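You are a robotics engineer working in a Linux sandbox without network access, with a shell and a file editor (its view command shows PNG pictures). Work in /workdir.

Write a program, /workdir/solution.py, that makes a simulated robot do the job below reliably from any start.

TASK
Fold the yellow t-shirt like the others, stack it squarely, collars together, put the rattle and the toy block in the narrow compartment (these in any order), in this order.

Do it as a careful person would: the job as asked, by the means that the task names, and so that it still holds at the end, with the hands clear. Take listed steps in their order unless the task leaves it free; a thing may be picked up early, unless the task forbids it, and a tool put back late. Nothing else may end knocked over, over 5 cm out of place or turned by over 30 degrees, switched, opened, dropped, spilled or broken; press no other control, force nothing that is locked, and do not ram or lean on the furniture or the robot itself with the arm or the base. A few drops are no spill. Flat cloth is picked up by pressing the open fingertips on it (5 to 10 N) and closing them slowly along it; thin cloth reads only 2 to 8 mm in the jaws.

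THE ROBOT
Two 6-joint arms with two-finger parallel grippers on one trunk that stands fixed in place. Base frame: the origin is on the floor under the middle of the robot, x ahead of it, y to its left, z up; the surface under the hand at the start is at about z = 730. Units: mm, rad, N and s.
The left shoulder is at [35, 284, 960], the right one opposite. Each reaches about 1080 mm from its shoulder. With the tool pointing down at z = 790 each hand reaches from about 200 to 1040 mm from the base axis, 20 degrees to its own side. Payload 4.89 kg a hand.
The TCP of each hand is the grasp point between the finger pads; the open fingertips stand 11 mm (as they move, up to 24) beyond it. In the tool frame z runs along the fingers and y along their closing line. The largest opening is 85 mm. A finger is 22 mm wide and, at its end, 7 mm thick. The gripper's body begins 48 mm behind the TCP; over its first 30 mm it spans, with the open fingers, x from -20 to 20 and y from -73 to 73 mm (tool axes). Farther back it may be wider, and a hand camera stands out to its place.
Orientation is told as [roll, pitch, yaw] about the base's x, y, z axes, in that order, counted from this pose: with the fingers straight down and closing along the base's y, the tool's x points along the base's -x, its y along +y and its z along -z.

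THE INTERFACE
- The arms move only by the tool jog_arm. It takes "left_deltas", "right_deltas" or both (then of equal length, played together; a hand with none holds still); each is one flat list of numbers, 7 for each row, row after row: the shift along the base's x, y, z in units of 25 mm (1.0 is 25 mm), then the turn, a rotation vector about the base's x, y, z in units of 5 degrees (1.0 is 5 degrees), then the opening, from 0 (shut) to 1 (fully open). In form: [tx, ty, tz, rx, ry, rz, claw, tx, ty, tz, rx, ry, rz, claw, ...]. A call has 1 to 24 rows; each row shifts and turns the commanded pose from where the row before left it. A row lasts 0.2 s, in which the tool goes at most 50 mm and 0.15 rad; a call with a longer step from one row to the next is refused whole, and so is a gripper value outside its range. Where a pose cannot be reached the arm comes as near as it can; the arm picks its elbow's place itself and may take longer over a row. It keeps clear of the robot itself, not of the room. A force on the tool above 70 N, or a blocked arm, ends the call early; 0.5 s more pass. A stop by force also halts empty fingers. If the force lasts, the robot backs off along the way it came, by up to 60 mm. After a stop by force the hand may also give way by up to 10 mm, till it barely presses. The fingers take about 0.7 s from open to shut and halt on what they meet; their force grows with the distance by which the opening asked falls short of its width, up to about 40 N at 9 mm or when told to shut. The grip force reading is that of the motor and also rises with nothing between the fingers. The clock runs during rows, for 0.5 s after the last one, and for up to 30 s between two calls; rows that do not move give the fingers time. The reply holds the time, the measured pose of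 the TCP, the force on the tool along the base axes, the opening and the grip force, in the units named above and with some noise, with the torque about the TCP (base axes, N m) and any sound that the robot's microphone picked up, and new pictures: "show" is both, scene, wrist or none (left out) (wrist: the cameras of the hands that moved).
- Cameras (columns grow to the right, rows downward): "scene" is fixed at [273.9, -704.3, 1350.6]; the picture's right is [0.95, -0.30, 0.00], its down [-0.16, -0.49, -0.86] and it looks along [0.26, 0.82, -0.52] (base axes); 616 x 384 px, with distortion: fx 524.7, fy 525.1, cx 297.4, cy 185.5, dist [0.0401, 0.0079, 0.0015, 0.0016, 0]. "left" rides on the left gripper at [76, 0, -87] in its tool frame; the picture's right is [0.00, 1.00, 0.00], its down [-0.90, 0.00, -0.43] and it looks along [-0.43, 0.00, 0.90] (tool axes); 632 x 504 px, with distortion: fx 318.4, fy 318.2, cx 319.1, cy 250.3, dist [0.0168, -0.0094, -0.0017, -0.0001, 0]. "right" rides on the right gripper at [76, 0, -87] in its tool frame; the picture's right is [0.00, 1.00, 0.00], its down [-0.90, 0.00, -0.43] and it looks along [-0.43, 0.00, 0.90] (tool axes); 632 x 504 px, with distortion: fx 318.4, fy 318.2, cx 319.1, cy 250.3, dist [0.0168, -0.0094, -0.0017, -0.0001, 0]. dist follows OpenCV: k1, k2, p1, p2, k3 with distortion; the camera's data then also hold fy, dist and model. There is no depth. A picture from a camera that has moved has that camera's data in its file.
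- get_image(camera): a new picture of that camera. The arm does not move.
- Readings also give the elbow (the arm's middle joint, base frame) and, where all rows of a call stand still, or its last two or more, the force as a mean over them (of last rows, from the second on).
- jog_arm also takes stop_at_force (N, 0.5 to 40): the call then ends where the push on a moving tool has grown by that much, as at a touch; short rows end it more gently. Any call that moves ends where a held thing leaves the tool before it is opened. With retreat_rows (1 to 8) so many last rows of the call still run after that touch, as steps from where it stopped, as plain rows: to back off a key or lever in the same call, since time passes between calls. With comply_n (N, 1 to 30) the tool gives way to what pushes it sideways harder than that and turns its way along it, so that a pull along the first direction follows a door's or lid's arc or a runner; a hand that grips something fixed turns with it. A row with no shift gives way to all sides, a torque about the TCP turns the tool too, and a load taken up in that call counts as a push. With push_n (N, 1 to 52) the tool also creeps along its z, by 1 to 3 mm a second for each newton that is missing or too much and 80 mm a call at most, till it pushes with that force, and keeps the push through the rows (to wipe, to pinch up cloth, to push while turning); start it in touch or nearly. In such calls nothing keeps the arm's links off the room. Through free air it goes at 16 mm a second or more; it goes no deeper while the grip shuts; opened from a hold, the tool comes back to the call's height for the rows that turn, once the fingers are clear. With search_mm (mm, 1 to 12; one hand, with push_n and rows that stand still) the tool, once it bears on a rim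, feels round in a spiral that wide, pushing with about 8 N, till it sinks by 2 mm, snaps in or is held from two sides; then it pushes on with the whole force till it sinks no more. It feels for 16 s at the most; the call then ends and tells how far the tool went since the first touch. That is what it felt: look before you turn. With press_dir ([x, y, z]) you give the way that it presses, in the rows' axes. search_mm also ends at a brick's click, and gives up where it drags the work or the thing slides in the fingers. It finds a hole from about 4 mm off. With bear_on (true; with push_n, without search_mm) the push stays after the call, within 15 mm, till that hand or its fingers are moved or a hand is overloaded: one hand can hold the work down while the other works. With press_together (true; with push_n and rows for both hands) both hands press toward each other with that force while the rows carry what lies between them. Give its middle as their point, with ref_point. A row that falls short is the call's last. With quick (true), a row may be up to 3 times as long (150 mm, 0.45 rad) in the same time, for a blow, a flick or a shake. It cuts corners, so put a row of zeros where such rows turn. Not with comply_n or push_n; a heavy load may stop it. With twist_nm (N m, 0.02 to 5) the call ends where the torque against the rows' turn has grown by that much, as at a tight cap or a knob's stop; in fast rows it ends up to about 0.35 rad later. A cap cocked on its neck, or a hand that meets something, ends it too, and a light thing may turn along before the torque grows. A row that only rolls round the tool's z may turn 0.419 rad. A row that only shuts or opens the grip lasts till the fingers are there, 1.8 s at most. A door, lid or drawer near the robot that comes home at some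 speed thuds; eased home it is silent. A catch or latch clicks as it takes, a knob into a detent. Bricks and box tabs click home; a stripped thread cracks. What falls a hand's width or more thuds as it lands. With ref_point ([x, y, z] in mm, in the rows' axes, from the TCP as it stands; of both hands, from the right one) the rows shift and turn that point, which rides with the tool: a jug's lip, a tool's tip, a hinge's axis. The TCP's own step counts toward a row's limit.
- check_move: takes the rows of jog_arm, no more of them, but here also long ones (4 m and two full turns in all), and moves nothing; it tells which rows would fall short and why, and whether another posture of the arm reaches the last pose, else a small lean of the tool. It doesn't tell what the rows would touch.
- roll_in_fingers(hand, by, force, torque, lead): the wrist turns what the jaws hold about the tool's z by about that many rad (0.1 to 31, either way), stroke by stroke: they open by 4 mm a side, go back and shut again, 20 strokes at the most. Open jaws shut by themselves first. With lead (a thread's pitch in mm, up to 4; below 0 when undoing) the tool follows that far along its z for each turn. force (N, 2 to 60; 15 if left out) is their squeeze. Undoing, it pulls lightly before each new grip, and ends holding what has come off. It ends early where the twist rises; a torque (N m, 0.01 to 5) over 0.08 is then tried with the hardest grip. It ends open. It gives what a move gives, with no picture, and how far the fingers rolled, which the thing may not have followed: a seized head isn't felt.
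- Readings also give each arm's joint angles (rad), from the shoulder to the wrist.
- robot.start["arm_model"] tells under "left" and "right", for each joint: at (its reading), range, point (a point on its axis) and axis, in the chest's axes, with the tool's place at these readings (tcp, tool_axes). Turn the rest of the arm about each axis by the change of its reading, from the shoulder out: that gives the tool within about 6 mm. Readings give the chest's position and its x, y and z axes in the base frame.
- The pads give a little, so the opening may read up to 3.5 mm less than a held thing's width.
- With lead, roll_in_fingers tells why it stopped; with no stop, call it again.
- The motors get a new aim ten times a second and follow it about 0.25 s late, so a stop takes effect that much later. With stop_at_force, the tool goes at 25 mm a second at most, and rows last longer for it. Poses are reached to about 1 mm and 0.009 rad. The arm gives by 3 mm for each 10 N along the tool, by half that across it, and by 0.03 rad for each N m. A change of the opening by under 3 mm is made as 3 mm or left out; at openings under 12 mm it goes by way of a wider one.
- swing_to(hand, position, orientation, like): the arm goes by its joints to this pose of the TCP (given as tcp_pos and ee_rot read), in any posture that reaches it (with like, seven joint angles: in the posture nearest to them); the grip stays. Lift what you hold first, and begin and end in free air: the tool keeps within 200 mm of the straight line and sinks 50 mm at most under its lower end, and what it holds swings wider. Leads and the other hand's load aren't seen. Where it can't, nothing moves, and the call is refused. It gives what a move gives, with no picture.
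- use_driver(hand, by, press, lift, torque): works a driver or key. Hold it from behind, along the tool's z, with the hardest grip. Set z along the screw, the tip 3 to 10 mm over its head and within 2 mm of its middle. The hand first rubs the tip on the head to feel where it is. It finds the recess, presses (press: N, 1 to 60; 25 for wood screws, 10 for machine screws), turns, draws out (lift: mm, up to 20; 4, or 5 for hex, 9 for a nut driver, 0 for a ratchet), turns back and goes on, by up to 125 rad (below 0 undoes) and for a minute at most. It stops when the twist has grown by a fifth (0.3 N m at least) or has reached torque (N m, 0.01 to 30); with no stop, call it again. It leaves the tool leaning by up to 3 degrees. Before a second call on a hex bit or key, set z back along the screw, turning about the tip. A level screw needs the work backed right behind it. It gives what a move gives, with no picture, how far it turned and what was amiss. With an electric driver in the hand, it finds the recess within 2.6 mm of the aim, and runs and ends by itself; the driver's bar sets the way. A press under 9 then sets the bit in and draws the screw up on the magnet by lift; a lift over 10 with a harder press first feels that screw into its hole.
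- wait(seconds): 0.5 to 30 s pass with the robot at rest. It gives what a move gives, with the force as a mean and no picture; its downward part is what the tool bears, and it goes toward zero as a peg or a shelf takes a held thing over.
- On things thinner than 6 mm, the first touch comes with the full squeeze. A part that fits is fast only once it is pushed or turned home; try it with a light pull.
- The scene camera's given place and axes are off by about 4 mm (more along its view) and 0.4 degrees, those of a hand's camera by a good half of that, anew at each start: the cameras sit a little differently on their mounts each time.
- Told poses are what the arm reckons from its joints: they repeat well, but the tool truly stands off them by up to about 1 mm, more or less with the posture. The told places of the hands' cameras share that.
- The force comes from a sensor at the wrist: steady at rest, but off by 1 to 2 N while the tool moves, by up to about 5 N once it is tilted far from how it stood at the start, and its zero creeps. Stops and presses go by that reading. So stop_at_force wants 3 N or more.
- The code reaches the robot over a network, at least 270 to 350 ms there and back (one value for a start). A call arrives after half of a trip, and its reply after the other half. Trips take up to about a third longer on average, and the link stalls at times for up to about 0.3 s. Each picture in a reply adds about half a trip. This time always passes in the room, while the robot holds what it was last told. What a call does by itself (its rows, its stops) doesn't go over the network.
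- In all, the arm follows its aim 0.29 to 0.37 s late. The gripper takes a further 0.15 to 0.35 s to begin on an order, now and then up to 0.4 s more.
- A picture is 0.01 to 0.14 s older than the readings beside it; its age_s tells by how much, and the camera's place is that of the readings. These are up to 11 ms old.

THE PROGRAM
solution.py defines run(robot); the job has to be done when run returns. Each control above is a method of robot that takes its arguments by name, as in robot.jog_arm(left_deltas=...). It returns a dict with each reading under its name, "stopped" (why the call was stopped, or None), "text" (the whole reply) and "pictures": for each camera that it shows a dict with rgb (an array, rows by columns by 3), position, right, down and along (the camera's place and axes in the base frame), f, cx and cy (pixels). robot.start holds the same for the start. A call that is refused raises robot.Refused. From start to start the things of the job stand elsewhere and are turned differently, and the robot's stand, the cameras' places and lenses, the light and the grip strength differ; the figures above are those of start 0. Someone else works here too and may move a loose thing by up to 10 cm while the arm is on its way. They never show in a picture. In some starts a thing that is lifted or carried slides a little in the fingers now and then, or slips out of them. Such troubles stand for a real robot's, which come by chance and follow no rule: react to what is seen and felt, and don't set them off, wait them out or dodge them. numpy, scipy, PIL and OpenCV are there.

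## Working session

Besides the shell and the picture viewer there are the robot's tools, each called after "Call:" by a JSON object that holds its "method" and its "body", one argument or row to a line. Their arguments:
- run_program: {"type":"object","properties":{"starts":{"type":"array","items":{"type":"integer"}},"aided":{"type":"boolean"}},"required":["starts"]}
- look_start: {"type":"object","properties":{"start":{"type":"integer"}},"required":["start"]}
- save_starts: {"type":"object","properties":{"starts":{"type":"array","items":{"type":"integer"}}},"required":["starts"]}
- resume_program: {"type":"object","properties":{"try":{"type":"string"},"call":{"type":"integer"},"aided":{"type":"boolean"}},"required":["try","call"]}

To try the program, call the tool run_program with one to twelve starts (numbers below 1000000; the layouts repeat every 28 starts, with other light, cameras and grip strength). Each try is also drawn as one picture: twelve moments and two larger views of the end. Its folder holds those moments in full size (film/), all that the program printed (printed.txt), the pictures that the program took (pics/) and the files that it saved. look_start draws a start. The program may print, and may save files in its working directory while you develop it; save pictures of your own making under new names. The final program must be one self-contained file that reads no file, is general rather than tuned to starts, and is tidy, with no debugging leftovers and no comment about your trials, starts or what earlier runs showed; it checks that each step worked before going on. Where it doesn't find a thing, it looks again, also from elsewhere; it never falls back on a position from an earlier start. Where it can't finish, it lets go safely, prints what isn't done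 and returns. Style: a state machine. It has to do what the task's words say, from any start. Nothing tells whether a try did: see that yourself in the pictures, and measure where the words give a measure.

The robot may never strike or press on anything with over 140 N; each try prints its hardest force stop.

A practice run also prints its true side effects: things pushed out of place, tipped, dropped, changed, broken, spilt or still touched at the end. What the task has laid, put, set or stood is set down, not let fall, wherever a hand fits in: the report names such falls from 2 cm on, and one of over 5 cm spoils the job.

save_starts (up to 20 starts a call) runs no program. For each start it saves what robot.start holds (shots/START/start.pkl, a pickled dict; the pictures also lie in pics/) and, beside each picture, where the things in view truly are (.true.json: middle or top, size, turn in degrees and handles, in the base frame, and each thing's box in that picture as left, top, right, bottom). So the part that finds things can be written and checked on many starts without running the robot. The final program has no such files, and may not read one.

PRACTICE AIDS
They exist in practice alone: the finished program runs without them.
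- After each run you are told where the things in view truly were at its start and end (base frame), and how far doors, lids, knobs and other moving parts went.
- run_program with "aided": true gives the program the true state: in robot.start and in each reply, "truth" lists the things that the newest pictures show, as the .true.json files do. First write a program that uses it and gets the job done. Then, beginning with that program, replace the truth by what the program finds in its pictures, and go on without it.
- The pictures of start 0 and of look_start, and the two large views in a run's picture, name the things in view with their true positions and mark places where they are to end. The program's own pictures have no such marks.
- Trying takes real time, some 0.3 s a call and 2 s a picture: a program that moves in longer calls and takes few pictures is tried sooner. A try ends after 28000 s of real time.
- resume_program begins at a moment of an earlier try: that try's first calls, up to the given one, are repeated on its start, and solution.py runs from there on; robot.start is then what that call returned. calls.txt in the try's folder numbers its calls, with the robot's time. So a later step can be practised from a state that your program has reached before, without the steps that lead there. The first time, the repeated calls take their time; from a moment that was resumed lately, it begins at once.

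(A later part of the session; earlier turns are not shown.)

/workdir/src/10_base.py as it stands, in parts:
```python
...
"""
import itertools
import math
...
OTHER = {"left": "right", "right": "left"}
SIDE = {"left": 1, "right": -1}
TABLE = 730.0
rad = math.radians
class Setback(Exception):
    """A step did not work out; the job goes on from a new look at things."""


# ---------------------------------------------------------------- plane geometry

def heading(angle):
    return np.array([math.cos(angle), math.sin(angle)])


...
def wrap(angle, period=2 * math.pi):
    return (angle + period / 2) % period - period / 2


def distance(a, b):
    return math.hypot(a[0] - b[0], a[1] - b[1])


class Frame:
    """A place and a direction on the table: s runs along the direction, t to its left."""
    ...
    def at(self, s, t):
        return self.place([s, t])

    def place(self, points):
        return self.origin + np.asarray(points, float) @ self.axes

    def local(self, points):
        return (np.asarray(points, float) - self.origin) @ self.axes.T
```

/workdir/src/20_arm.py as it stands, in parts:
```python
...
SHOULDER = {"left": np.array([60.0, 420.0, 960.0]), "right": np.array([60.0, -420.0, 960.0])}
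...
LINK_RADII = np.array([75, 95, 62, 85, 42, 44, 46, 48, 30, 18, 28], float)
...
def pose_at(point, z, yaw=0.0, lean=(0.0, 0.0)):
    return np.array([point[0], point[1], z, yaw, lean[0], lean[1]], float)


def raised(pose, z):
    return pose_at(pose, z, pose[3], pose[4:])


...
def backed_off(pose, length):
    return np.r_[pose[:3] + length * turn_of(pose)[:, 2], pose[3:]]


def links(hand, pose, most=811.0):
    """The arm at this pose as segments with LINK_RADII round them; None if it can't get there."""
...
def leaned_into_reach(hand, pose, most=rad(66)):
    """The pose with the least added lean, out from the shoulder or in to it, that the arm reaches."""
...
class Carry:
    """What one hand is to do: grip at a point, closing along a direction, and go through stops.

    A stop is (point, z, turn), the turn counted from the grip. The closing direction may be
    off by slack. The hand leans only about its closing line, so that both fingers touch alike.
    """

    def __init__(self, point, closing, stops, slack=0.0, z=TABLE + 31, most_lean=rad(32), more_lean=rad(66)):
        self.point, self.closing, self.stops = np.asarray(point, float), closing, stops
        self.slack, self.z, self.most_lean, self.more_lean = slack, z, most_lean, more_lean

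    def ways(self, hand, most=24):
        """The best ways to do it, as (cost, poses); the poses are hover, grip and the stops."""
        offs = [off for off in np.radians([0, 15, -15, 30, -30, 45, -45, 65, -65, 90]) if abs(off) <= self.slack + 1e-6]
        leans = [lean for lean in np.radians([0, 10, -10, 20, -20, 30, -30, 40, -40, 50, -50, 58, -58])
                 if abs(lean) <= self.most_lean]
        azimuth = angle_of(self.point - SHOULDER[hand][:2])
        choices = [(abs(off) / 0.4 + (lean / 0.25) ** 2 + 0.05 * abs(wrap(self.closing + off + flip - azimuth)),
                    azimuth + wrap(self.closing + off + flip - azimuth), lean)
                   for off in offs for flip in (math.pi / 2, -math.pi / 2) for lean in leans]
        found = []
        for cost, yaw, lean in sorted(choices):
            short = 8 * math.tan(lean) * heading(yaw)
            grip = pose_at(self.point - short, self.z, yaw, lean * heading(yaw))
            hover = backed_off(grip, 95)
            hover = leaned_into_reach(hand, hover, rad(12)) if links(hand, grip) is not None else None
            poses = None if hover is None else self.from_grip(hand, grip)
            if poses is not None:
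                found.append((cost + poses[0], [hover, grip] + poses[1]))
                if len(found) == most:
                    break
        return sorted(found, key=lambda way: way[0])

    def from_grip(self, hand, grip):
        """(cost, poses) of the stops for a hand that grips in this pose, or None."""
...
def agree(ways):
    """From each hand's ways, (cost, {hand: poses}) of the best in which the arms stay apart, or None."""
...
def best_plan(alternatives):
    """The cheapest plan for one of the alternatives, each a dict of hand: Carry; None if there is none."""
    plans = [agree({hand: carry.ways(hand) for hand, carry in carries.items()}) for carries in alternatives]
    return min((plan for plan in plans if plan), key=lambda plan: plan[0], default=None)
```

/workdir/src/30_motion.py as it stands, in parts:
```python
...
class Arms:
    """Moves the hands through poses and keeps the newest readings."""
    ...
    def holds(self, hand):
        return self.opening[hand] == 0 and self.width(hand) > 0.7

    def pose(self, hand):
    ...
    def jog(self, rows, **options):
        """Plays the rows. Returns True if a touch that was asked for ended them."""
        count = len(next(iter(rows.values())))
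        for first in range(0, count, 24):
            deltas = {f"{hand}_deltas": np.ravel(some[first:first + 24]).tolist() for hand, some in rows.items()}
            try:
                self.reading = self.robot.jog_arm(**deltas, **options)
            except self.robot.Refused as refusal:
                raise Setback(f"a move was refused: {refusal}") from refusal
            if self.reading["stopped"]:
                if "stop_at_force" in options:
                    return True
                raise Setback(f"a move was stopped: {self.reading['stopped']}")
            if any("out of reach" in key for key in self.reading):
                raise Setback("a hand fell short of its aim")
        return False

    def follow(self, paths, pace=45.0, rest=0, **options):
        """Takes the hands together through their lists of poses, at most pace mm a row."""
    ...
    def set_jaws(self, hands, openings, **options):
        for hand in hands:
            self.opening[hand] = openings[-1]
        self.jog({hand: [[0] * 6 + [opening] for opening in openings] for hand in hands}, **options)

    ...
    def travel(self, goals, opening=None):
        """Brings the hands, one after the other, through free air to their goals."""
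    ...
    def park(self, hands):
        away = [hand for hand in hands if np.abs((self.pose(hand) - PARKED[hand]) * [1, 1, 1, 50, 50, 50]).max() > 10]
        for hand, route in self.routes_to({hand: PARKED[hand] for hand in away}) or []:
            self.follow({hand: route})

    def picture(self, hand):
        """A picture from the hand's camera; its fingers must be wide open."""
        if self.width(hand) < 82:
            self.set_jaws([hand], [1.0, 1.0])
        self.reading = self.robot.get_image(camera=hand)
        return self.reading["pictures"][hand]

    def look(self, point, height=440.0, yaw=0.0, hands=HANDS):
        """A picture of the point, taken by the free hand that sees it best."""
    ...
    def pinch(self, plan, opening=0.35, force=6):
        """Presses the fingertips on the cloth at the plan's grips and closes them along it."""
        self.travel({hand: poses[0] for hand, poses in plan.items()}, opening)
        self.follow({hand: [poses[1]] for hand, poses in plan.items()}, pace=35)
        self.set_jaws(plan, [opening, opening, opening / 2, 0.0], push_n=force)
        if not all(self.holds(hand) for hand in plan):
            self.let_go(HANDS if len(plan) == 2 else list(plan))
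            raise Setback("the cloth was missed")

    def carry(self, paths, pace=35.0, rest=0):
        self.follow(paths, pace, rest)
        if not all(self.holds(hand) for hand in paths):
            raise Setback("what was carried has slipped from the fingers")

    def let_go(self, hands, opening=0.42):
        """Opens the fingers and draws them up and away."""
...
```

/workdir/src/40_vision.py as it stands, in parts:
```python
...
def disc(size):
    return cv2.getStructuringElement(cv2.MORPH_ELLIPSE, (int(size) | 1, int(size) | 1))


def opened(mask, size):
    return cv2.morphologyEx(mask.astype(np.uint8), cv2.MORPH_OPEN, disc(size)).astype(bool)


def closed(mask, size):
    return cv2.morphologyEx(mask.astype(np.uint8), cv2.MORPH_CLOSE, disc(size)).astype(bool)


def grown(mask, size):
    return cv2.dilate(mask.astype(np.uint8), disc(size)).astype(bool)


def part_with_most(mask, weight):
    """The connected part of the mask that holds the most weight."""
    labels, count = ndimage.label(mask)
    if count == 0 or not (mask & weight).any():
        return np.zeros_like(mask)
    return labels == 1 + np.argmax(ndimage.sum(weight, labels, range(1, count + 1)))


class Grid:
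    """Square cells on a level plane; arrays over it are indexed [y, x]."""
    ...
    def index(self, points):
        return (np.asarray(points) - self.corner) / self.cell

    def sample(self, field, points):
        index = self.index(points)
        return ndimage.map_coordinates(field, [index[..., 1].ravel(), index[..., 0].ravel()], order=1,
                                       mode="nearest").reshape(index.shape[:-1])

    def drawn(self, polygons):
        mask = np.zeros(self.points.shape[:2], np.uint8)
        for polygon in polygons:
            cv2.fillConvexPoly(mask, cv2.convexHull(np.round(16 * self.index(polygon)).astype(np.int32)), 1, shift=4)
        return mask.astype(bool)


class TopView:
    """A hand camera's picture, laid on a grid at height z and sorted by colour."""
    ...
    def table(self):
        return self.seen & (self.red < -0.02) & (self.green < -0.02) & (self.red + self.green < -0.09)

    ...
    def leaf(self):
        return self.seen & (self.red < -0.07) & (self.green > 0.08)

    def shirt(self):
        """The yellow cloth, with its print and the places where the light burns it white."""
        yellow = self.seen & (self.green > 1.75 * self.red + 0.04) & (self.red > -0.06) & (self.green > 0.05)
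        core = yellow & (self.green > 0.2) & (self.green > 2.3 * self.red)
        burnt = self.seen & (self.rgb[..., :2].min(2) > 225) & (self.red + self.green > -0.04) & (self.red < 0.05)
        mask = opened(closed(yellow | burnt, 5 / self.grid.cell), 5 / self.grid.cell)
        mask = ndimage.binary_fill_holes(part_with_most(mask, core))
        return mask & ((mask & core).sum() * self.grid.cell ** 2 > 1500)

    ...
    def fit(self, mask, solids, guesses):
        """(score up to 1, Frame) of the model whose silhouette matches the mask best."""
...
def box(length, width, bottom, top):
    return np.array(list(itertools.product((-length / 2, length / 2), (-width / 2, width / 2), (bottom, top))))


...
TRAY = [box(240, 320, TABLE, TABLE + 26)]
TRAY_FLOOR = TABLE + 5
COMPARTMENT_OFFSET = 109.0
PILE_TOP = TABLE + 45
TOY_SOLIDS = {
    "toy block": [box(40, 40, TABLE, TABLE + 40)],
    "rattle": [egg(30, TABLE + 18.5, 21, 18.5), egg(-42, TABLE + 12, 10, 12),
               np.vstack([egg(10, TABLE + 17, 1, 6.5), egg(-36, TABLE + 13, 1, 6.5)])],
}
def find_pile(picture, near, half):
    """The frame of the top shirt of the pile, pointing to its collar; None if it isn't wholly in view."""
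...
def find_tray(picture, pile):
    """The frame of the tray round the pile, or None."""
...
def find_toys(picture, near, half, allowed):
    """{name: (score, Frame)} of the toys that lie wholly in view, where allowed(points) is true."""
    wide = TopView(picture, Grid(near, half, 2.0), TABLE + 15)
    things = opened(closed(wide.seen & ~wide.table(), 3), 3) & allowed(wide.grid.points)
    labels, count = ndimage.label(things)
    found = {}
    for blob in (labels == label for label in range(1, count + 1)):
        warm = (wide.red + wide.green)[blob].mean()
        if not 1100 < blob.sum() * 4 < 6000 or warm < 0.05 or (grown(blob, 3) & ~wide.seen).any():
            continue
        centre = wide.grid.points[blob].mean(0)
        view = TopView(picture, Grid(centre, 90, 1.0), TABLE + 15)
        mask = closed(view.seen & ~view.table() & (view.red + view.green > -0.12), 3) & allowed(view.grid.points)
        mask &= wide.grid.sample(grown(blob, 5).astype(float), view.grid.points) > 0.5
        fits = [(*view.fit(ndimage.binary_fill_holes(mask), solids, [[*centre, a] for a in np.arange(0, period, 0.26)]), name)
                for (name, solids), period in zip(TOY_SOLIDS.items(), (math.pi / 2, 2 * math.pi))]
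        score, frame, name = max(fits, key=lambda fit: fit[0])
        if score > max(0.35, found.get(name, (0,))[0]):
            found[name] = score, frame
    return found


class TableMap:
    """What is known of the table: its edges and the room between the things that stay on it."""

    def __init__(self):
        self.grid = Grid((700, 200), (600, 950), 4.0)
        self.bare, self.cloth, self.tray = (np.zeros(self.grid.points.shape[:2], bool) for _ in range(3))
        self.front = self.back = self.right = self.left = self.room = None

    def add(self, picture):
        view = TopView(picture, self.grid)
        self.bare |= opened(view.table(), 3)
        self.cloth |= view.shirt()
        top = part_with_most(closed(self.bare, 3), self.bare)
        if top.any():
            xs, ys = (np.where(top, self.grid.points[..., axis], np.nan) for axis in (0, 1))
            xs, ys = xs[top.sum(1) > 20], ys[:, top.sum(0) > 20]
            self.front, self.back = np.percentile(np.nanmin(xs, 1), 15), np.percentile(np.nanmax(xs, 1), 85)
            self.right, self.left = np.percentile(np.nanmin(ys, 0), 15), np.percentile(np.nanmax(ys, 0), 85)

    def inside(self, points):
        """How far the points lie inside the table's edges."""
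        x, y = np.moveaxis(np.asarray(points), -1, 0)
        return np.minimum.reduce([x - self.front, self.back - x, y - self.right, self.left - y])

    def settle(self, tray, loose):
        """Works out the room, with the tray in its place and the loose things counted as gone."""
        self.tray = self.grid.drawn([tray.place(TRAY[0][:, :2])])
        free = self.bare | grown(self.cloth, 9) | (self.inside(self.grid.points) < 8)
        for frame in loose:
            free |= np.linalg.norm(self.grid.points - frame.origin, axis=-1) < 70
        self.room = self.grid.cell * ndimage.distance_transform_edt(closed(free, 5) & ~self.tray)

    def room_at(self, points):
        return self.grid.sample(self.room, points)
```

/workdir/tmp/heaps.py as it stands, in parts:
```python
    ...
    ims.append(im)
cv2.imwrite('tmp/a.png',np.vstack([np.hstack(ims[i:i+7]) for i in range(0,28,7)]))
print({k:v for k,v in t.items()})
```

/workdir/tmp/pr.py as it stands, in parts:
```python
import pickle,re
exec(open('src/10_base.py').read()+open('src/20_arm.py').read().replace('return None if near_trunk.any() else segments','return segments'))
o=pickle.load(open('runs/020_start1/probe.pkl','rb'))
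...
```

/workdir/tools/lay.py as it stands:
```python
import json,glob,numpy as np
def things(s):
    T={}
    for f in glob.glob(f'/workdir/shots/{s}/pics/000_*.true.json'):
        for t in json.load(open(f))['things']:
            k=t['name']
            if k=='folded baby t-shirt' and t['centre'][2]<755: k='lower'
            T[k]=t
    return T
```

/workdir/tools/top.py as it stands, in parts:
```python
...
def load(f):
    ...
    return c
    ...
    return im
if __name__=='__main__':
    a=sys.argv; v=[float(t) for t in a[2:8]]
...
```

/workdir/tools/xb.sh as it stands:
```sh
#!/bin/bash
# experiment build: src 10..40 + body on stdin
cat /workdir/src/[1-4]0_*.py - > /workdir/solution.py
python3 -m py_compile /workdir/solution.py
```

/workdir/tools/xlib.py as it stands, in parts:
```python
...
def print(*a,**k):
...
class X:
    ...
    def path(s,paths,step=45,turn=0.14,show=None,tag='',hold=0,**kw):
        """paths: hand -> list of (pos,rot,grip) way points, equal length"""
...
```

```bash
cd /workdir; cat runs/022_start*/log.txt
```

```text
pile [ 923.6662837 -357.3428251] 13.506322431903373 tray [ 912.02154534 -308.78092907] 10.641533456249258 [('folded', [926.0, -356.0, 765.0], -78.0), ('folded', [923.0, -347.0, 745.0], -81.0), ('gift t', [914.0, -305.0, 743.0], -79.0)]
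right [[ 8.7109e+02 -2.5339e+02  8.6100e+02  1.9000e-01  0.0000e+00  0.0000e+00]
 [ 8.7109e+02 -2.5339e+02  7.6600e+02  1.9000e-01  0.0000e+00  0.0000e+00]
 [ 8.2609e+02 -1.9339e+02  7.6600e+02  1.9000e-01  0.0000e+00  0.0000e+00]]
pile [686.26681308 162.04130992] -10.445570875316182 tray [696.69448501 213.17954417] -13.847507783905447 [('folded', [687.0, 162.0, 765.0], -103.0), ('folded', [683.0, 158.0, 745.0], -105.0), ('gift t', [696.0, 213.0, 743.0], -104.0)]
left [[ 6.8241e+02  2.8056e+02  8.6100e+02 -2.4000e-01  0.0000e+00 -0.0000e+00]
 [ 6.8241e+02  2.8056e+02  7.6600e+02 -2.4000e-01  0.0000e+00 -0.0000e+00]
 [ 7.9241e+02  2.8056e+02  7.6600e+02 -2.4000e-01  0.0000e+00  0.0000e+00]]
```

```bash
cd /workdir; python3 - <<'E'
p='src/30_motion.py';s=open(p).read()
s=s.replace('''        self.reading = self.robot.get_image(camera=hand)
        return self.reading["pictures"][hand]''','''        return self.robot.get_image(camera=hand)["pictures"][hand]''')
open(p,'w').write(s)
E
sed -i "s/,\[(t\['name'\]\[:6\].*$/)/" tmp/x_tray.py; head -3 tmp/x_tray.py; (echo "def log(*a):"; echo "    with open('log.txt','a') as f: f.write(' '.join(str(v) for v in a)+'\n')"; sed -n '/^def run/,$p' solution.py | sed "s/,\[(t\['name'\]\[:6\].*$/)/") > tmp/x_tray.py; tools/xb.sh < tmp/x_tray.py; tail -30 solution.py
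```

```text
    arms=Arms(robot)
    T={t['name']:t for t in robot.start['truth']}
    near=np.array(T['folded baby t-shirt']['centre'][:2])

    def room_at(self, points):
        return self.grid.sample(self.room, points)


def log(*a):
    with open('log.txt','a') as f: f.write(' '.join(str(v) for v in a)+'\n')
def run(robot):
    arms=Arms(robot)
    T={t['name']:t for t in robot.start['truth']}
    near=np.array(T['folded baby t-shirt']['centre'][:2])
    def see():
        pic=arms.look(near+[60,50],420)
        pile=find_pile(pic,near,220); tray=find_tray(pic,pile)
        log('pile',pile.origin,math.degrees(pile.angle),'tray',tray.origin,math.degrees(tray.angle))
        return tray
    tray=see()
    shift=np.array([-45,60.]) if tray.origin[1]<0 else np.array([110,0.])
    for k in (1,-1):
        p=tray.at(-30,62)
        plan=best_plan([{h:Carry(p,tray.angle+math.pi/2,[(p+k*shift,TABLE+36,0)],z=TABLE+36)} for h in HANDS])[1]
        (h,poses),=plan.items(); log(h,np.round(poses,2))
        arms.travel({h:poses[0]},0.3)
        log(arms.follow({h:[poses[1]]},stop_at_force=8),arms.pose(h),arms.reading[h+'_contact_force'])
        arms.set_jaws([h],[0.0,0.0])
        log('w',arms.width(h),arms.reading[h+'_contact_force'])
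        robot.get_image(camera=h)
        log(arms.follow({h:[poses[2]]},stop_at_force=20),arms.pose(h),arms.reading[h+'_contact_force'],arms.reading[h+'_ft_torque'])
        arms.let_go([h],0.3)
        tray=see()
```

Call:
{"method": "run_program", "body": {
  "starts": [19,27],
  "aided": true
}}

```text
start 19: the program ran to its end; ended at 47 s after 21 calls; force stops 0; side effects: none; picture: runs/023_start19/film.png
truly, at the start (base frame, mm): baby t-shirt middle [620.0, -177.0, 753.0], its own corners (two of the hem, then the upper outer ends) [[683.0, -139.0, 765.0], [638.0, -284.0, 732.0], [524.0, -160.0, 731.0], [673.0, -115.0, 757.0]], the middle of its top edge [684.0, -128.0, 732.0], 25% lying open; rattle middle [866.0, 22.0, 748.0], turned 0.0 degrees; narrow compartment top [894.0, -197.0, 735.0], turned -79.0 degrees; toy block middle [1073.0, 182.0, 750.0], turned 163.0 degrees; napkin middle [613.0, 448.0, 748.0], its own corners [[638.0, 469.0, 731.0], [676.0, 403.0, 769.0], [611.0, 411.0, 781.0], [596.0, 537.0, 731.0]], 15% lying open; square plate middle [850.0, 440.0, 738.0], turned -90.0 degrees; folded baby t-shirt middle [926.0, -356.0, 765.0], turned -78.0 degrees; folded baby t-shirt middle [923.0, -347.0, 745.0], turned -81.0 degrees; gift tray middle [914.0, -305.0, 743.0], turned -79.0 degrees; boxwood sprig middle [843.0, 591.0, 798.0], turned -90.0 degrees; billy button flower middle [789.0, 623.0, 769.0], turned -90.0 degrees
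truly, at the end (base frame, mm): baby t-shirt middle [620.0, -177.0, 753.0], its own corners (two of the hem, then the upper outer ends) [[683.0, -139.0, 765.0], [638.0, -284.0, 732.0], [524.0, -160.0, 731.0], [673.0, -115.0, 757.0]], the middle of its top edge [684.0, -128.0, 732.0], 25% lying open; rattle middle [866.0, 22.0, 748.0], turned 0.0 degrees; narrow compartment top [895.0, -203.0, 735.0], turned -79.0 degrees; toy block middle [1073.0, 182.0, 750.0], turned 163.0 degrees; folded baby t-shirt middle [927.0, -362.0, 765.0], turned -78.0 degrees; folded baby t-shirt middle [925.0, -353.0, 745.0], turned -81.0 degrees; gift tray middle [915.0, -312.0, 743.0], turned -79.0 degrees

start 27: the program crashed; ended at 29 s after 12 calls; force stops 0; side effects: gift tray was pushed out of place; picture: runs/023_start27/film.png
truly, at the start (base frame, mm): baby t-shirt middle [411.0, 226.0, 753.0], its own corners (two of the hem, then the upper outer ends) [[465.0, 277.0, 765.0], [451.0, 126.0, 732.0], [313.0, 222.0, 731.0], [450.0, 298.0, 757.0]], the middle of its top edge [463.0, 288.0, 732.0], 25% lying open; rattle middle [708.0, 533.0, 748.0], turned -30.0 degrees; narrow compartment top [722.0, 319.0, 735.0], turned -104.0 degrees; toy block middle [807.0, 583.0, 750.0], turned 111.0 degrees; folded baby t-shirt middle [687.0, 162.0, 765.0], turned -103.0 degrees; folded baby t-shirt middle [683.0, 158.0, 745.0], turned -105.0 degrees; gift tray middle [696.0, 213.0, 743.0], turned -104.0 degrees
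truly, at the end (base frame, mm): baby t-shirt middle [411.0, 226.0, 753.0], its own corners (two of the hem, then the upper outer ends) [[465.0, 277.0, 765.0], [451.0, 126.0, 732.0], [313.0, 222.0, 731.0], [450.0, 298.0, 757.0]], the middle of its top edge [463.0, 288.0, 732.0], 25% lying open; rattle middle [708.0, 533.0, 748.0], turned -30.0 degrees; narrow compartment top [832.0, 320.0, 735.0], turned -104.0 degrees; toy block middle [807.0, 583.0, 750.0], turned 111.0 degrees; folded baby t-shirt middle [795.0, 163.0, 765.0], turned -103.0 degrees; folded baby t-shirt middle [792.0, 159.0, 745.0], turned -105.0 degrees; gift tray middle [805.0, 213.0, 743.0], turned -104.0 degrees
Traceback (most recent call last):
  File "solution.py", line 671, in run
    tray=see()
  File "solution.py", line 655, in see
    pile=find_pile(pic,near,220); tray=find_tray(pic,pile)
                                       ~~~~~~~~~^^^^^^^^^^
  File "solution.py", line 582, in find_tray
    view = TopView(picture, Grid(pile.origin, 300, 2.0))
                                 ^^^^^^^^^^^
AttributeError: 'NoneType' object has no attribute 'origin'
```

```bash
cd /workdir; cat runs/023_start*/log.txt
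```

```text
pile [ 923.60612434 -357.15701925] 13.623915344474481 tray [ 913.85763923 -308.62015536] 10.759126368820365
right [[ 8.7281e+02 -2.5331e+02  8.6100e+02  1.9000e-01  0.0000e+00  0.0000e+00]
 [ 8.7281e+02 -2.5331e+02  7.6600e+02  1.9000e-01  0.0000e+00  0.0000e+00]
 [ 8.2781e+02 -1.9331e+02  7.6600e+02  1.9000e-01  0.0000e+00  0.0000e+00]]
False [ 8.72200000e+02 -2.53200000e+02  7.65800000e+02  1.87002000e-01
  1.59330584e-03  2.33695767e-03] [-0.4, 0.0, 0.9]
w 4.8 [-0.8, 1.2, 0.4]
False [ 8.28600000e+02 -1.94100000e+02  7.66100000e+02  1.87002000e-01
 -1.59330584e-03 -2.33695767e-03] [0.8, -1.6, 0.3] [0.04, -0.15, -0.04]
pile [ 881.13736224 -302.07850984] 13.243229676046983 tray [ 868.72492297 -251.46138042] 10.55749001137125
right [[ 8.2787e+02 -1.9601e+02  8.6100e+02  1.8000e-01  0.0000e+00  0.0000e+00]
 [ 8.2787e+02 -1.9601e+02  7.6600e+02  1.8000e-01  0.0000e+00  0.0000e+00]
 [ 8.7287e+02 -2.5601e+02  7.6600e+02  1.8000e-01  0.0000e+00  0.0000e+00]]
False [ 8.28200000e+02 -1.96000000e+02  7.65600000e+02  1.83000000e-01
 -3.93320871e-03 -7.27921178e-04] [0.4, 0.5, -0.1]
w 4.8 [-0.2, 1.9, 0.5]
False [ 8.72500000e+02 -2.55900000e+02  7.66000000e+02  1.83000000e-01
 -4.91651089e-03 -9.09901472e-04] [-1.8, 2.0, 0.9] [-0.03, -0.01, -0.01]
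pile [ 924.84383172 -363.53288005] 13.576828066763516 tray [ 912.63688335 -314.98596707] 10.53298978013102
pile [686.19955491 162.07803456] -10.538876427617005 tray [696.71049236 213.70084814] -13.761764025227887
left [[ 6.8232e+02  2.8106e+02  8.6100e+02 -2.4000e-01  0.0000e+00 -0.0000e+00]
 [ 6.8232e+02  2.8106e+02  7.6600e+02 -2.4000e-01  0.0000e+00 -0.0000e+00]
 [ 7.9232e+02  2.8106e+02  7.6600e+02 -2.4000e-01  0.0000e+00  0.0000e+00]]
False [ 6.83000000e+02  2.81100000e+02  7.65700000e+02 -2.43000000e-01
  2.40615566e-04  9.70620497e-04] [0.4, 0.6, 0.1]
w 4.7 [-0.1, -0.5, 0.4]
False [ 7.91600000e+02  2.81200000e+02  7.65700000e+02 -2.41000000e-01
 -2.91329936e-03  7.16021536e-04] [-2.2, 1.0, 0.4] [-0.2, -0.41, -0.11]
```

```bash
cd /workdir; cat > src/50_shirt.py <<'E'
# ---------------------------------------------------------------- the shirt's shape

def traced(corners, step):
    """Points at even steps along the line through the corners."""
    run = np.r_[0, np.cumsum(np.linalg.norm(np.diff(corners, axis=0), axis=1))]
    stations = np.linspace(0, run[-1], max(2, round(run[-1] / step) + 1))
    return np.c_[np.interp(stations, run, corners[:, 0]), np.interp(stations, run, corners[:, 1])]


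def mirrored(half):
    return np.vstack([half[::-1] * [1, -1], half])


def depth_field(grid, mask):
    """How far each cell lies inside the mask; below 0 outside."""
    return grid.cell * (ndimage.distance_transform_edt(mask) - ndimage.distance_transform_edt(~mask) + 0.5 - mask)


# In the shirt's frame s runs from the tips of the collar to the hem.
LENGTH, HALF_WIDTH = 346.0, 126.0
SLEEVE_TIP = (92.0, 205.0)
HALF_PATTERN = np.array([(10, 0), (8, 22), (0, 44), (12, 50), (40, 110), SLEEVE_TIP, (160, 164), (149, 130),
                         (LENGTH, HALF_WIDTH), (LENGTH, 0)])
PATTERN = mirrored(HALF_PATTERN)
SHOULDER_LINE = traced(mirrored(np.vstack([HALF_PATTERN[:5], (51, 130)])), 5)
BODY_LINE = traced(np.array([(190, -129), (LENGTH, -HALF_WIDTH), (LENGTH, HALF_WIDTH), (190, 129)]), 10)
PATTERN_GRID = Grid((170, 0), 500, 2.0)
PATTERN_DEPTH = depth_field(PATTERN_GRID, cv2.fillPoly(np.zeros((500, 500), np.uint8),
                                                       [PATTERN_GRID.index(PATTERN).round().astype(np.int32)], 1) > 0)


class Outline:
    """The shirt as it is seen from above."""

    def __init__(self, grid, mask, leaf):
        self.grid, self.mask = grid, mask
        self.points, self.leaf = grid.points[mask], grid.points[mask & leaf]
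        self.centre, self.area = self.points.mean(0), mask.sum() * grid.cell ** 2
        self.depth = depth_field(grid, mask)
        contours = cv2.findContours(mask.astype(np.uint8), cv2.RETR_EXTERNAL, cv2.CHAIN_APPROX_NONE)[0]
        rim = ndimage.gaussian_filter1d(max(contours, key=len)[:, 0].astype(float), 1.0, axis=0, mode="wrap")
        self.rim = traced(grid.corner + grid.cell * np.vstack([rim, rim[:1]]), 2.0)[:-1]

    def depth_at(self, points):
        return self.grid.sample(self.depth, points)

    def inward(self, span):
        """At each point of the rim, the direction that halves its corner, with arms of this span."""
        chord = np.roll(self.rim, -round(span / 2), 0) - np.roll(self.rim, round(span / 2), 0)
        return np.arctan2(-chord[:, 0], chord[:, 1])

    def corners(self):
        """(tip, inward direction, how far it sticks out: 0 to 1) of the outline's points."""
        def bare_share(radius):
            kernel = disc(2 * radius / self.grid.cell).astype(np.float32)
            return 1 - self.grid.sample(cv2.filter2D(self.mask.astype(np.float32), -1, kernel / kernel.sum()), self.rim)

        sharp, lonely = bare_share(16), bare_share(45)
        peaks = (sharp == ndimage.maximum_filter1d(sharp, 17, mode="wrap")) & (sharp > 0.6)
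        return list(zip(self.rim[peaks], self.inward(20)[peaks], ((sharp + lonely) / 2)[peaks]))

    def misfits(self, place, line):
        frame = Frame(*place)
        beyond = np.minimum(PATTERN_GRID.sample(PATTERN_DEPTH, frame.local(self.rim[::12])) + 12, 0)
        return np.r_[self.depth_at(frame.place(line)), beyond / 4] / math.sqrt(len(line))

    def fitted(self, line, guesses):
        """(misfit in mm, Frame) of the best match of this part of the pattern with the rim."""
        guesses = sorted(guesses, key=lambda place: np.abs(self.misfits(place, line)).sum())[:6]
        fits = [optimize.least_squares(self.misfits, guess, args=(line,), loss="soft_l1", f_scale=0.4,
                                       x_scale=[1, 1, 0.01], diff_step=None, max_nfev=30) for guess in guesses]
        best = min(fits, key=lambda fit: fit.cost)
        return np.linalg.norm(best.fun), Frame(*best.x)

    def shoulders(self):
        """(misfit, the shirt's frame) as told by the collar and the shoulders alone."""
        ways = self.inward(90)[::3]
        return self.fitted(SHOULDER_LINE, [[*(dip - 10 * heading(way)), way] for dip, way in zip(self.rim[::3], ways)])

    def whole(self, frame):
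        """(misfit, the shirt's frame) as told by all its edges but the sleeves'."""
        return self.fitted(np.vstack([SHOULDER_LINE[6:-6:2], BODY_LINE]), [[*frame.origin, frame.angle]])

    def shows_print(self, frame):
        s, t = frame.local(self.leaf).T
        return ((s > 50) & (s < 190) & (np.abs(t) < 60)).sum() * self.grid.cell ** 2 > 40

    def across(self, frame, first, last):
        """The right and the left edge between two stations along the frame."""
        s, t = frame.local(self.rim).T
        band = t[(s > first) & (s < last)]
        if len(band) < 4:
            raise Setback("the shirt isn't where it was laid")
        return band.min(), band.max()

    def along(self, frame, right, left):
        """The near and the far edge between two lines along the frame."""
        return self.across(Frame(*frame.origin, frame.angle + math.pi / 2), right, left)[::-1] * np.array(-1)
E
cat > tmp/ts.py <<'E'
import sys;sys.path.insert(0,'tools')
from lay import *
from top import load
import pickle,time,glob
exec(''.join(open(f).read() for f in sorted(glob.glob('src/[1-5]0_*.py'))))
def draw(pic,near,z=733):
    g=Grid(near,300,1.5);v=TopView(pic,g,z);m=v.shirt()
    im=v.rgb.astype(np.uint8)[:,:,::-1].copy()
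    if m.any():
        t0=time.time();o=Outline(g,m,v.leaf());e,f=o.shoulders();e2,f2=o.whole(f)
        P=lambda p:tuple(int(v) for v in g.index(p).round())
        cv2.polylines(im,[g.index(o.rim).round().astype(np.int32)],True,(0,0,255),1)
        cv2.polylines(im,[g.index((f2 if e2<7 else f).place(PATTERN)).round().astype(np.int32)],True,(0,255,0),1)
        im[m&v.leaf()]=(255,0,255)
        cs=o.corners()
        for p,a,k in cs: cv2.line(im,P(p),P(p+25*heading(a)),(255,0,0),1)
    im=np.ascontiguousarray(im.transpose(1,0,2)[::-1,::-1])
    if m.any():
        for p,a,k in cs: cv2.putText(im,'%d'%(k*100),(399-P(p)[1],399-P(p)[0]),0,0.45,(255,255,255),1)
        cv2.putText(im,'%.1f %.1f %s %.1fs'%(e,e2,o.shows_print(f),time.time()-t0),(3,14),0,0.5,(255,255,255),1)
    return im
if __name__=='__main__':
    L=[('shots/1/pics/000_right.png',(628,-180)),('shots/6/pics/000_right.png',(532,-231)),('shots/10/pics/000_right.png',(616,-183)),('shots/19/pics/000_right.png',(620,-177)),
    ('runs/008_start2/pics/010_left.png',(450,0)),('runs/011_start2/pics/020_right.png',(450,50)),('runs/008_start30/pics/027_right.png',(450,50)),('runs/011_start2/pics/035_left.png',(450,80)),
    ('runs/012_start2/pics/049_left.png',(450,80)),('runs/012_start2/pics/060_left.png',(450,80)),('runs/017_start2/pics/073_left.png',(450,80))]
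    ims=[draw(load(f),n) for f,n in L]+[draw(load(sorted(glob.glob('runs/018_start2/pics/*right.png'))[-1]),(696,-350),790)]
    cv2.imwrite('tmp/a.png',np.vstack([np.hstack(ims[i:i+4]) for i in range(0,12,4)]))
E
python3 tmp/ts.py
```

```text
(no output)
```

View /workdir/tmp/a.png

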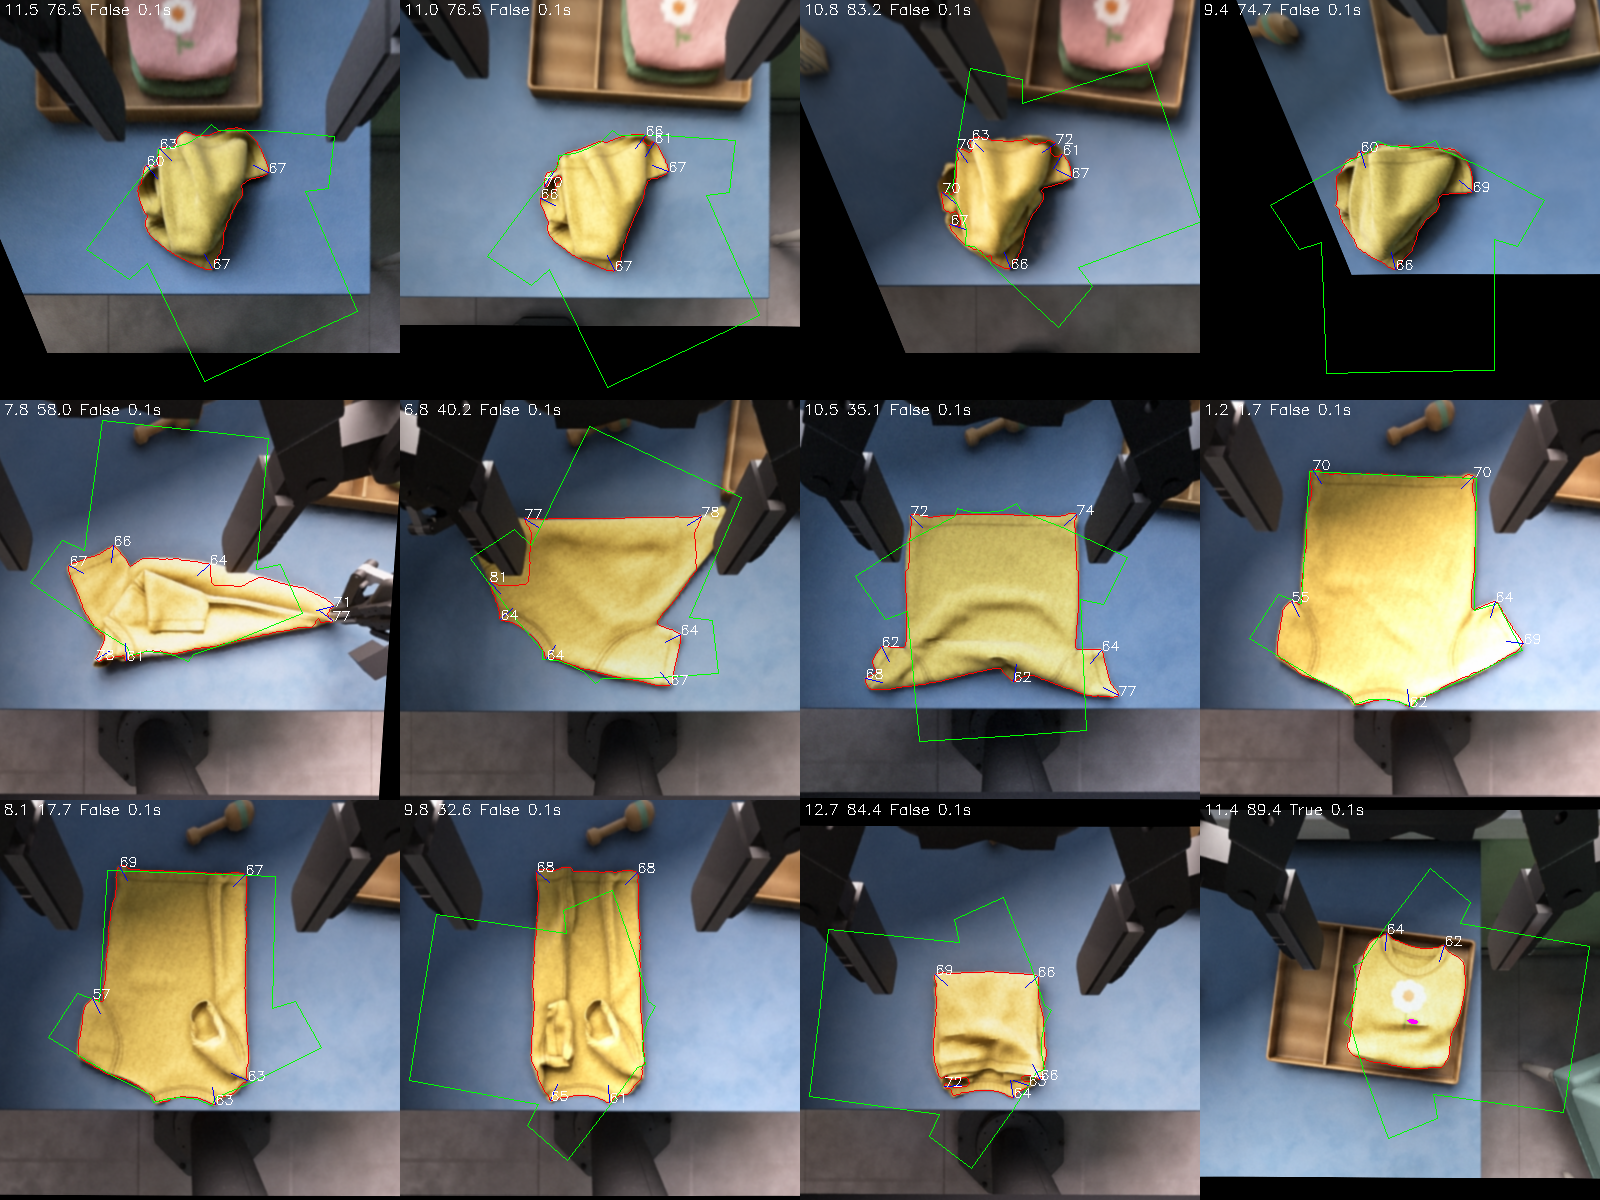

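```bash
cd /workdir; python3 - <<'E'
import re
def sub(p,a,b):
    s=open(p).read(); assert a in s,(p,a); open(p,'w').write(s.replace(a,b))
sub('src/10_base.py','import itertools','import collections\nimport enum\nimport itertools')
sub('src/10_base.py','''    """A step did not work out; the job goes on from a new look at things."""
''','''    """A step did not work out; the job goes on from a new look at things."""


class Missed(Setback):
    """The fingers closed on nothing, so the same step can be tried again."""
''')
sub('src/10_base.py','''    def local(self, points):''','''    def moved(self, shift, turn=0.0):
        return Frame(*(self.origin + shift), self.angle + turn)

    def local(self, points):''')
sub('src/30_motion.py','raise Setback("the cloth was missed")','raise Missed("the cloth was missed")')
sub('src/20_arm.py','''    off by slack. The hand leans only about its closing line, so that both fingers touch alike.
    """

    def __init__(self, point, closing, stops, slack=0.0, z=TABLE + 31, most_lean=rad(32), more_lean=rad(66)):
        self.point, self.closing, self.stops = np.asarray(point, float), closing, stops
        self.slack, self.z, self.most_lean, self.more_lean = slack, z, most_lean, more_lean
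''','''    off by slack. At the grip the hand leans only about its closing line, so that both fingers
    touch alike; at the stops it may lean by more_lean to reach them. fits(hand, grip) may rule
    out a grip.
    """

    def __init__(self, point, closing, stops, slack=0.0, z=TABLE + 31, most_lean=rad(32), more_lean=rad(66), fits=None):
        self.point, self.closing, self.stops, self.fits = np.asarray(point, float), closing, stops, fits
        self.slack, self.z, self.most_lean, self.more_lean = slack, z, most_lean, more_lean
''')
sub('src/20_arm.py','''            hover = backed_off(grip, 95)
            hover = leaned_into_reach(hand, hover, rad(12)) if links(hand, grip) is not None else None
''','''            if links(hand, grip) is None or (self.fits and not self.fits(hand, grip)):
                continue
            hover = leaned_into_reach(hand, backed_off(grip, 95), rad(12))
''')
sub('src/40_vision.py','''        mask = ndimage.binary_fill_holes(part_with_most(mask, core))
        return''','''        mask = part_with_most(mask, core)
        in_shade = closed(mask, 36 / self.grid.cell) & self.seen & (self.green > 0.15) & (self.red > -0.06)
        mask = ndimage.binary_fill_holes(opened(mask | in_shade, 5 / self.grid.cell))
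        return''')
s=open('src/40_vision.py').read()
s=s[:s.index('class TableMap:')]+'''class TableMap:
    """What is known of the table: its edges and the room between the things that stay on it."""

    def __init__(self):
        self.grid = Grid((700, 200), (600, 950), 4.0)
        self.bare, self.cloth, self.taken = (np.zeros(self.grid.points.shape[:2], bool) for _ in range(3))
        self.front = self.back = self.right = self.tall = None

    def add(self, picture):
        view = TopView(picture, self.grid)
        self.bare |= opened(view.table(), 3)
        self.cloth |= view.shirt()

    def find_edges(self, tray):
        """Finds the front and the back edge. Nothing is put down to the right of the tray."""
        self.right = tray.place(TRAY[0][:, :2])[:, 1].min()
        top = part_with_most(closed(self.bare, 3), self.bare) & (self.grid.points[..., 1] > self.right)
        xs = np.where(top, self.grid.points[..., 0], np.nan)[top.sum(1) > 40]
        if len(xs) < 50:
            raise Setback("the table isn't seen")
        self.front, self.back = np.percentile(np.nanmin(xs, 1), 25), np.percentile(np.nanmax(xs, 1), 85)

    def inside(self, points):
        """How far the points lie inside the table's edges."""
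        x, y = np.moveaxis(np.asarray(points), -1, 0)
        return np.minimum.reduce([x - self.front, self.back - x, y - self.right])

    def under(self, *trays):
        """The cells that a tray covers on its way between these frames."""
        return self.grid.drawn([np.vstack([tray.place(TRAY[0][:, :2]) for tray in trays])])

    def settle(self, tray, toys):
        """Marks the cells of the things that stay; those at the back of the table count as tall."""
        free = self.bare | grown(self.cloth | self.under(tray), 13) | (self.inside(self.grid.points) < 10)
        for frame in toys:
            free |= np.linalg.norm(self.grid.points - frame.origin, axis=-1) < 75
        self.taken = ~closed(free, 7)
        self.tall = self.room(self.taken & (self.grid.points[..., 0] > self.front + 470))

    def room(self, cells):
        """A function that tells how far points are from the nearest of these cells."""
        field = self.grid.cell * ndimage.distance_transform_edt(~cells)
        return lambda points: self.grid.sample(field, points)

    def clears_tall_things(self, arm):
        points = arm[:, None, 0] + np.linspace(0, 1, 5)[:, None] * (arm[:, None, 1] - arm[:, None, 0])
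        radii = LINK_RADII[:, None]
        return ((points[..., 2] - radii > TABLE + 320) | (self.tall(points[..., :2]) > radii + 12)).all()


'''
open('src/40_vision.py','w').write(s)
sub('src/40_vision.py','score > max(0.35,','score > max(0.48,')
sub('src/50_shirt.py',' diff_step=None,','')
sub('src/50_shirt.py','''        return self.across(Frame(*frame.origin, frame.angle + math.pi / 2), right, left)[::-1] * np.array(-1)
''','''        return self.across(frame.moved(0, -math.pi / 2), -left, -right)

    def squared(self, frame):
        """(frame, length, width) of the folded shirt; the frame stands at its middle, turned to its sides."""
        for _ in range(2):
            near, far = self.along(frame, -55, 55)
            stations = np.linspace(near + 45, far - 25, 9)
            edges = np.array([self.across(frame, s - 8, s + 8) for s in stations])
            slope, shift = np.polyfit(stations - (near + far) / 2, edges.mean(1), 1)
            frame = Frame(*frame.at((near + far) / 2, shift), frame.angle + slope)
        return frame, far - near, np.ptp(frame.local(self.rim)[:, 1])


''')
E
cat > src/60_moves.py <<'E'
# ---------------------------------------------------------------- the moves that fold

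LAID = TABLE + 32
FOLDED_LENGTH, FOLDED_WIDTH = 174.0, 160.0
# The ways of a fold, as (share of the distance, share of the height).
ARC = [((1 - math.cos(k * math.pi / 6)) / 2, math.sin(k * math.pi / 6)) for k in range(1, 7)]
PEAK = [(0.02, 0.08), (0.36, 0.92), (0.5, 1), (0.64, 0.92), (0.98, 0.1), (1, 0)]


def fold_stops(start, end, way, height, last_z):
    return [(start + share * (end - start), TABLE + 27 + share * (last_z - TABLE - 27) + rise * height, 0.0)
            for share, rise in way]


def trail_move(hand, grip, inward, middle, place, level=TABLE):
    """Hangs the shirt from one corner and drags it out in a line, towards the hand's own side."""
    side = SIDE[hand]
    turn = wrap(place.angle - side * rad(69) - inward)
    way = [(-200, 1200), (-200, 1150), (-110, 1050), (40, 900), (170, 780), (200, 770)]
    stops = [(grip, level + 110, 0.0), (middle, 1200, turn)] + [(place.at(0, side * t), z, turn) for t, z in way]
    return Carry(grip, inward + side * rad(27), stops, slack=rad(45), z=level + 30)


def spread_move(hand, grip, inward, span, place):
    """One hand's part in hanging the shirt taut between two far corners and drawing it out."""
    side = SIDE[hand]
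    turn = wrap(place.angle - side * math.pi / 2 - inward)
    way = [(-250, 1060), (-250, 1010), (-40, 790), (0, LAID)]
    stops = [(grip, 900, 0.0)] + [(place.at(s, side * span / 2), z, turn) for s, z in way]
    return Carry(grip, inward, stops, slack=rad(45), z=TABLE + 30)


def lay_flat_move(shirt, place):
    """Lifts the shirt by its shoulders and lays it down hem first; it turns over if it lay collar away."""
    flip = 1 if math.cos(place.angle - shirt.angle) > 0 else -1
    turn = wrap(place.angle - shirt.angle, math.pi)
    carries = {}
    for hand, side in SIDE.items():
        t = flip * side
        way = [(350, 1115), (350, 1080), (100, 800), (46, LAID)]
        stops = [(shirt.at(120, t * 96), 1000, 0.0)] + [(place.at(s, side * 96), z, turn) for s, z in way]
        carries[hand] = Carry(shirt.at(49, t * 100), shirt.angle - t * rad(25), stops, slack=rad(15), z=TABLE + 30)
    return [carries]


def side_fold_move(outline, shirt, side):
    """Folds one side of the shirt, with its sleeve, towards the middle."""
    hem = outline.along(shirt, *sorted((side * 85, side * 110)))[1] - 15
    edge = abs(outline.across(shirt, hem - 10, hem + 5)[side > 0]) - 14
    start, end = shirt.at(hem, side * edge), shirt.at(hem, side * (FOLDED_WIDTH - 3 - edge))
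    corner = Carry(start, shirt.angle + math.pi / 2, fold_stops(start, end, ARC, 40, TABLE + 36), slack=rad(15), z=TABLE + 30)
    s, t = (shirt.local(outline.rim) * [1, side]).T
    tip = np.argmax(t - 0.45 * s)
    s, t = s[tip] + 4, t[tip] - 15
    short = 22 if t < 170 else 0
    start, end = shirt.at(s, side * t), shirt.at(s, side * (FOLDED_WIDTH + short - t))
    stops = fold_stops(start, end, PEAK, 0.78 * (t - FOLDED_WIDTH / 2), TABLE + 40)
    sleeve = Carry(start, shirt.angle + math.pi / 2, stops, slack=rad(30), z=TABLE + 30)
    return [{hand: corner, OTHER[hand]: sleeve} for hand in HANDS]


def half_fold_move(outline, strip):
    """Folds the hem over to the shoulders."""
    collar, hem = outline.along(strip, -55, 55)
    middle = np.mean(outline.across(strip, hem - 25, hem - 8))
    carries = {}
    for hand, side in SIDE.items():
        t = middle + side * 58
        s = outline.along(strip, t - 8, t + 8)[1] - 9
        start, end = strip.at(s, t), strip.at(2 * (collar + FOLDED_LENGTH) + 25 - s, side * 58)
        carries[hand] = Carry(start, strip.angle, fold_stops(start, end, PEAK, 115, TABLE + 45), z=TABLE + 31)
    return [carries]


def stack_move(outline, packet, length, pile, level=TABLE):
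    """Lifts the folded shirt by its fold and lays it on the pile, collar first. packet points to the fold."""
    flip = 1 if math.cos(pile.angle - packet.angle) > 0 else -1
    turn = wrap(pile.angle - packet.angle, math.pi)
    hang = length - 11
    carries = {}
    for hand, side in SIDE.items():
        t = flip * side * 59
        s = outline.along(packet, t - 8, t + 8)[1] - 11
        stops = [(packet.at(s - back, t), level + rise, 0.0) for back, rise in ((0, 60), (85, 170), (105, 260))]
        top, far = PILE_TOP + hang + 24, length / 2
        way = [(far, top + 30), (far, top - 13), (far - 80, top - 78), (far - 133, top - 126), (far - hang + 4, PILE_TOP + 37)]
        stops += [(pile.at(a, side * 59), z, turn) for a, z in way]
        carries[hand] = Carry(packet.at(s, t), packet.angle, stops, z=level + 34)
    return [carries]


# ---------------------------------------------------------------- where there is room to work

Work = collections.namedtuple("Work", "ground grips angles")
WORK = {
    "trail": Work(np.array([(-40, -250), (45, -250), (95, 50), (95, 215), (-100, 215), (-100, 50)]),
                  {"right": [(0, -200), (0, 170)], "left": [(0, 200), (0, -170)]}, {0: 0}),
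    "spread": Work(np.array([(15, -215), (15, 215), (-170, 150), (-256, -115), (-170, -135)]),
                   {"right": [(0, -190), (-250, -190), (-170, 0)], "left": [(0, 190), (-250, 190)]},
                   {-20: 0, -10: 0.2, -30: 0.3, 0: 0.6}),
    "flat": Work(PATTERN, {"right": [(335, -112), (335, 0), (96, 190), (40, -96)], "left": [(335, 112), (335, 0), (96, -190), (40, 96)]},
                 {0: 0, 10: 0.3, -10: 0.3, 20: 1.0, -20: 1.0}),
}


def reach_cost(hand, points):
    radius = np.linalg.norm(points - SHOULDER[hand][:2], axis=-1)
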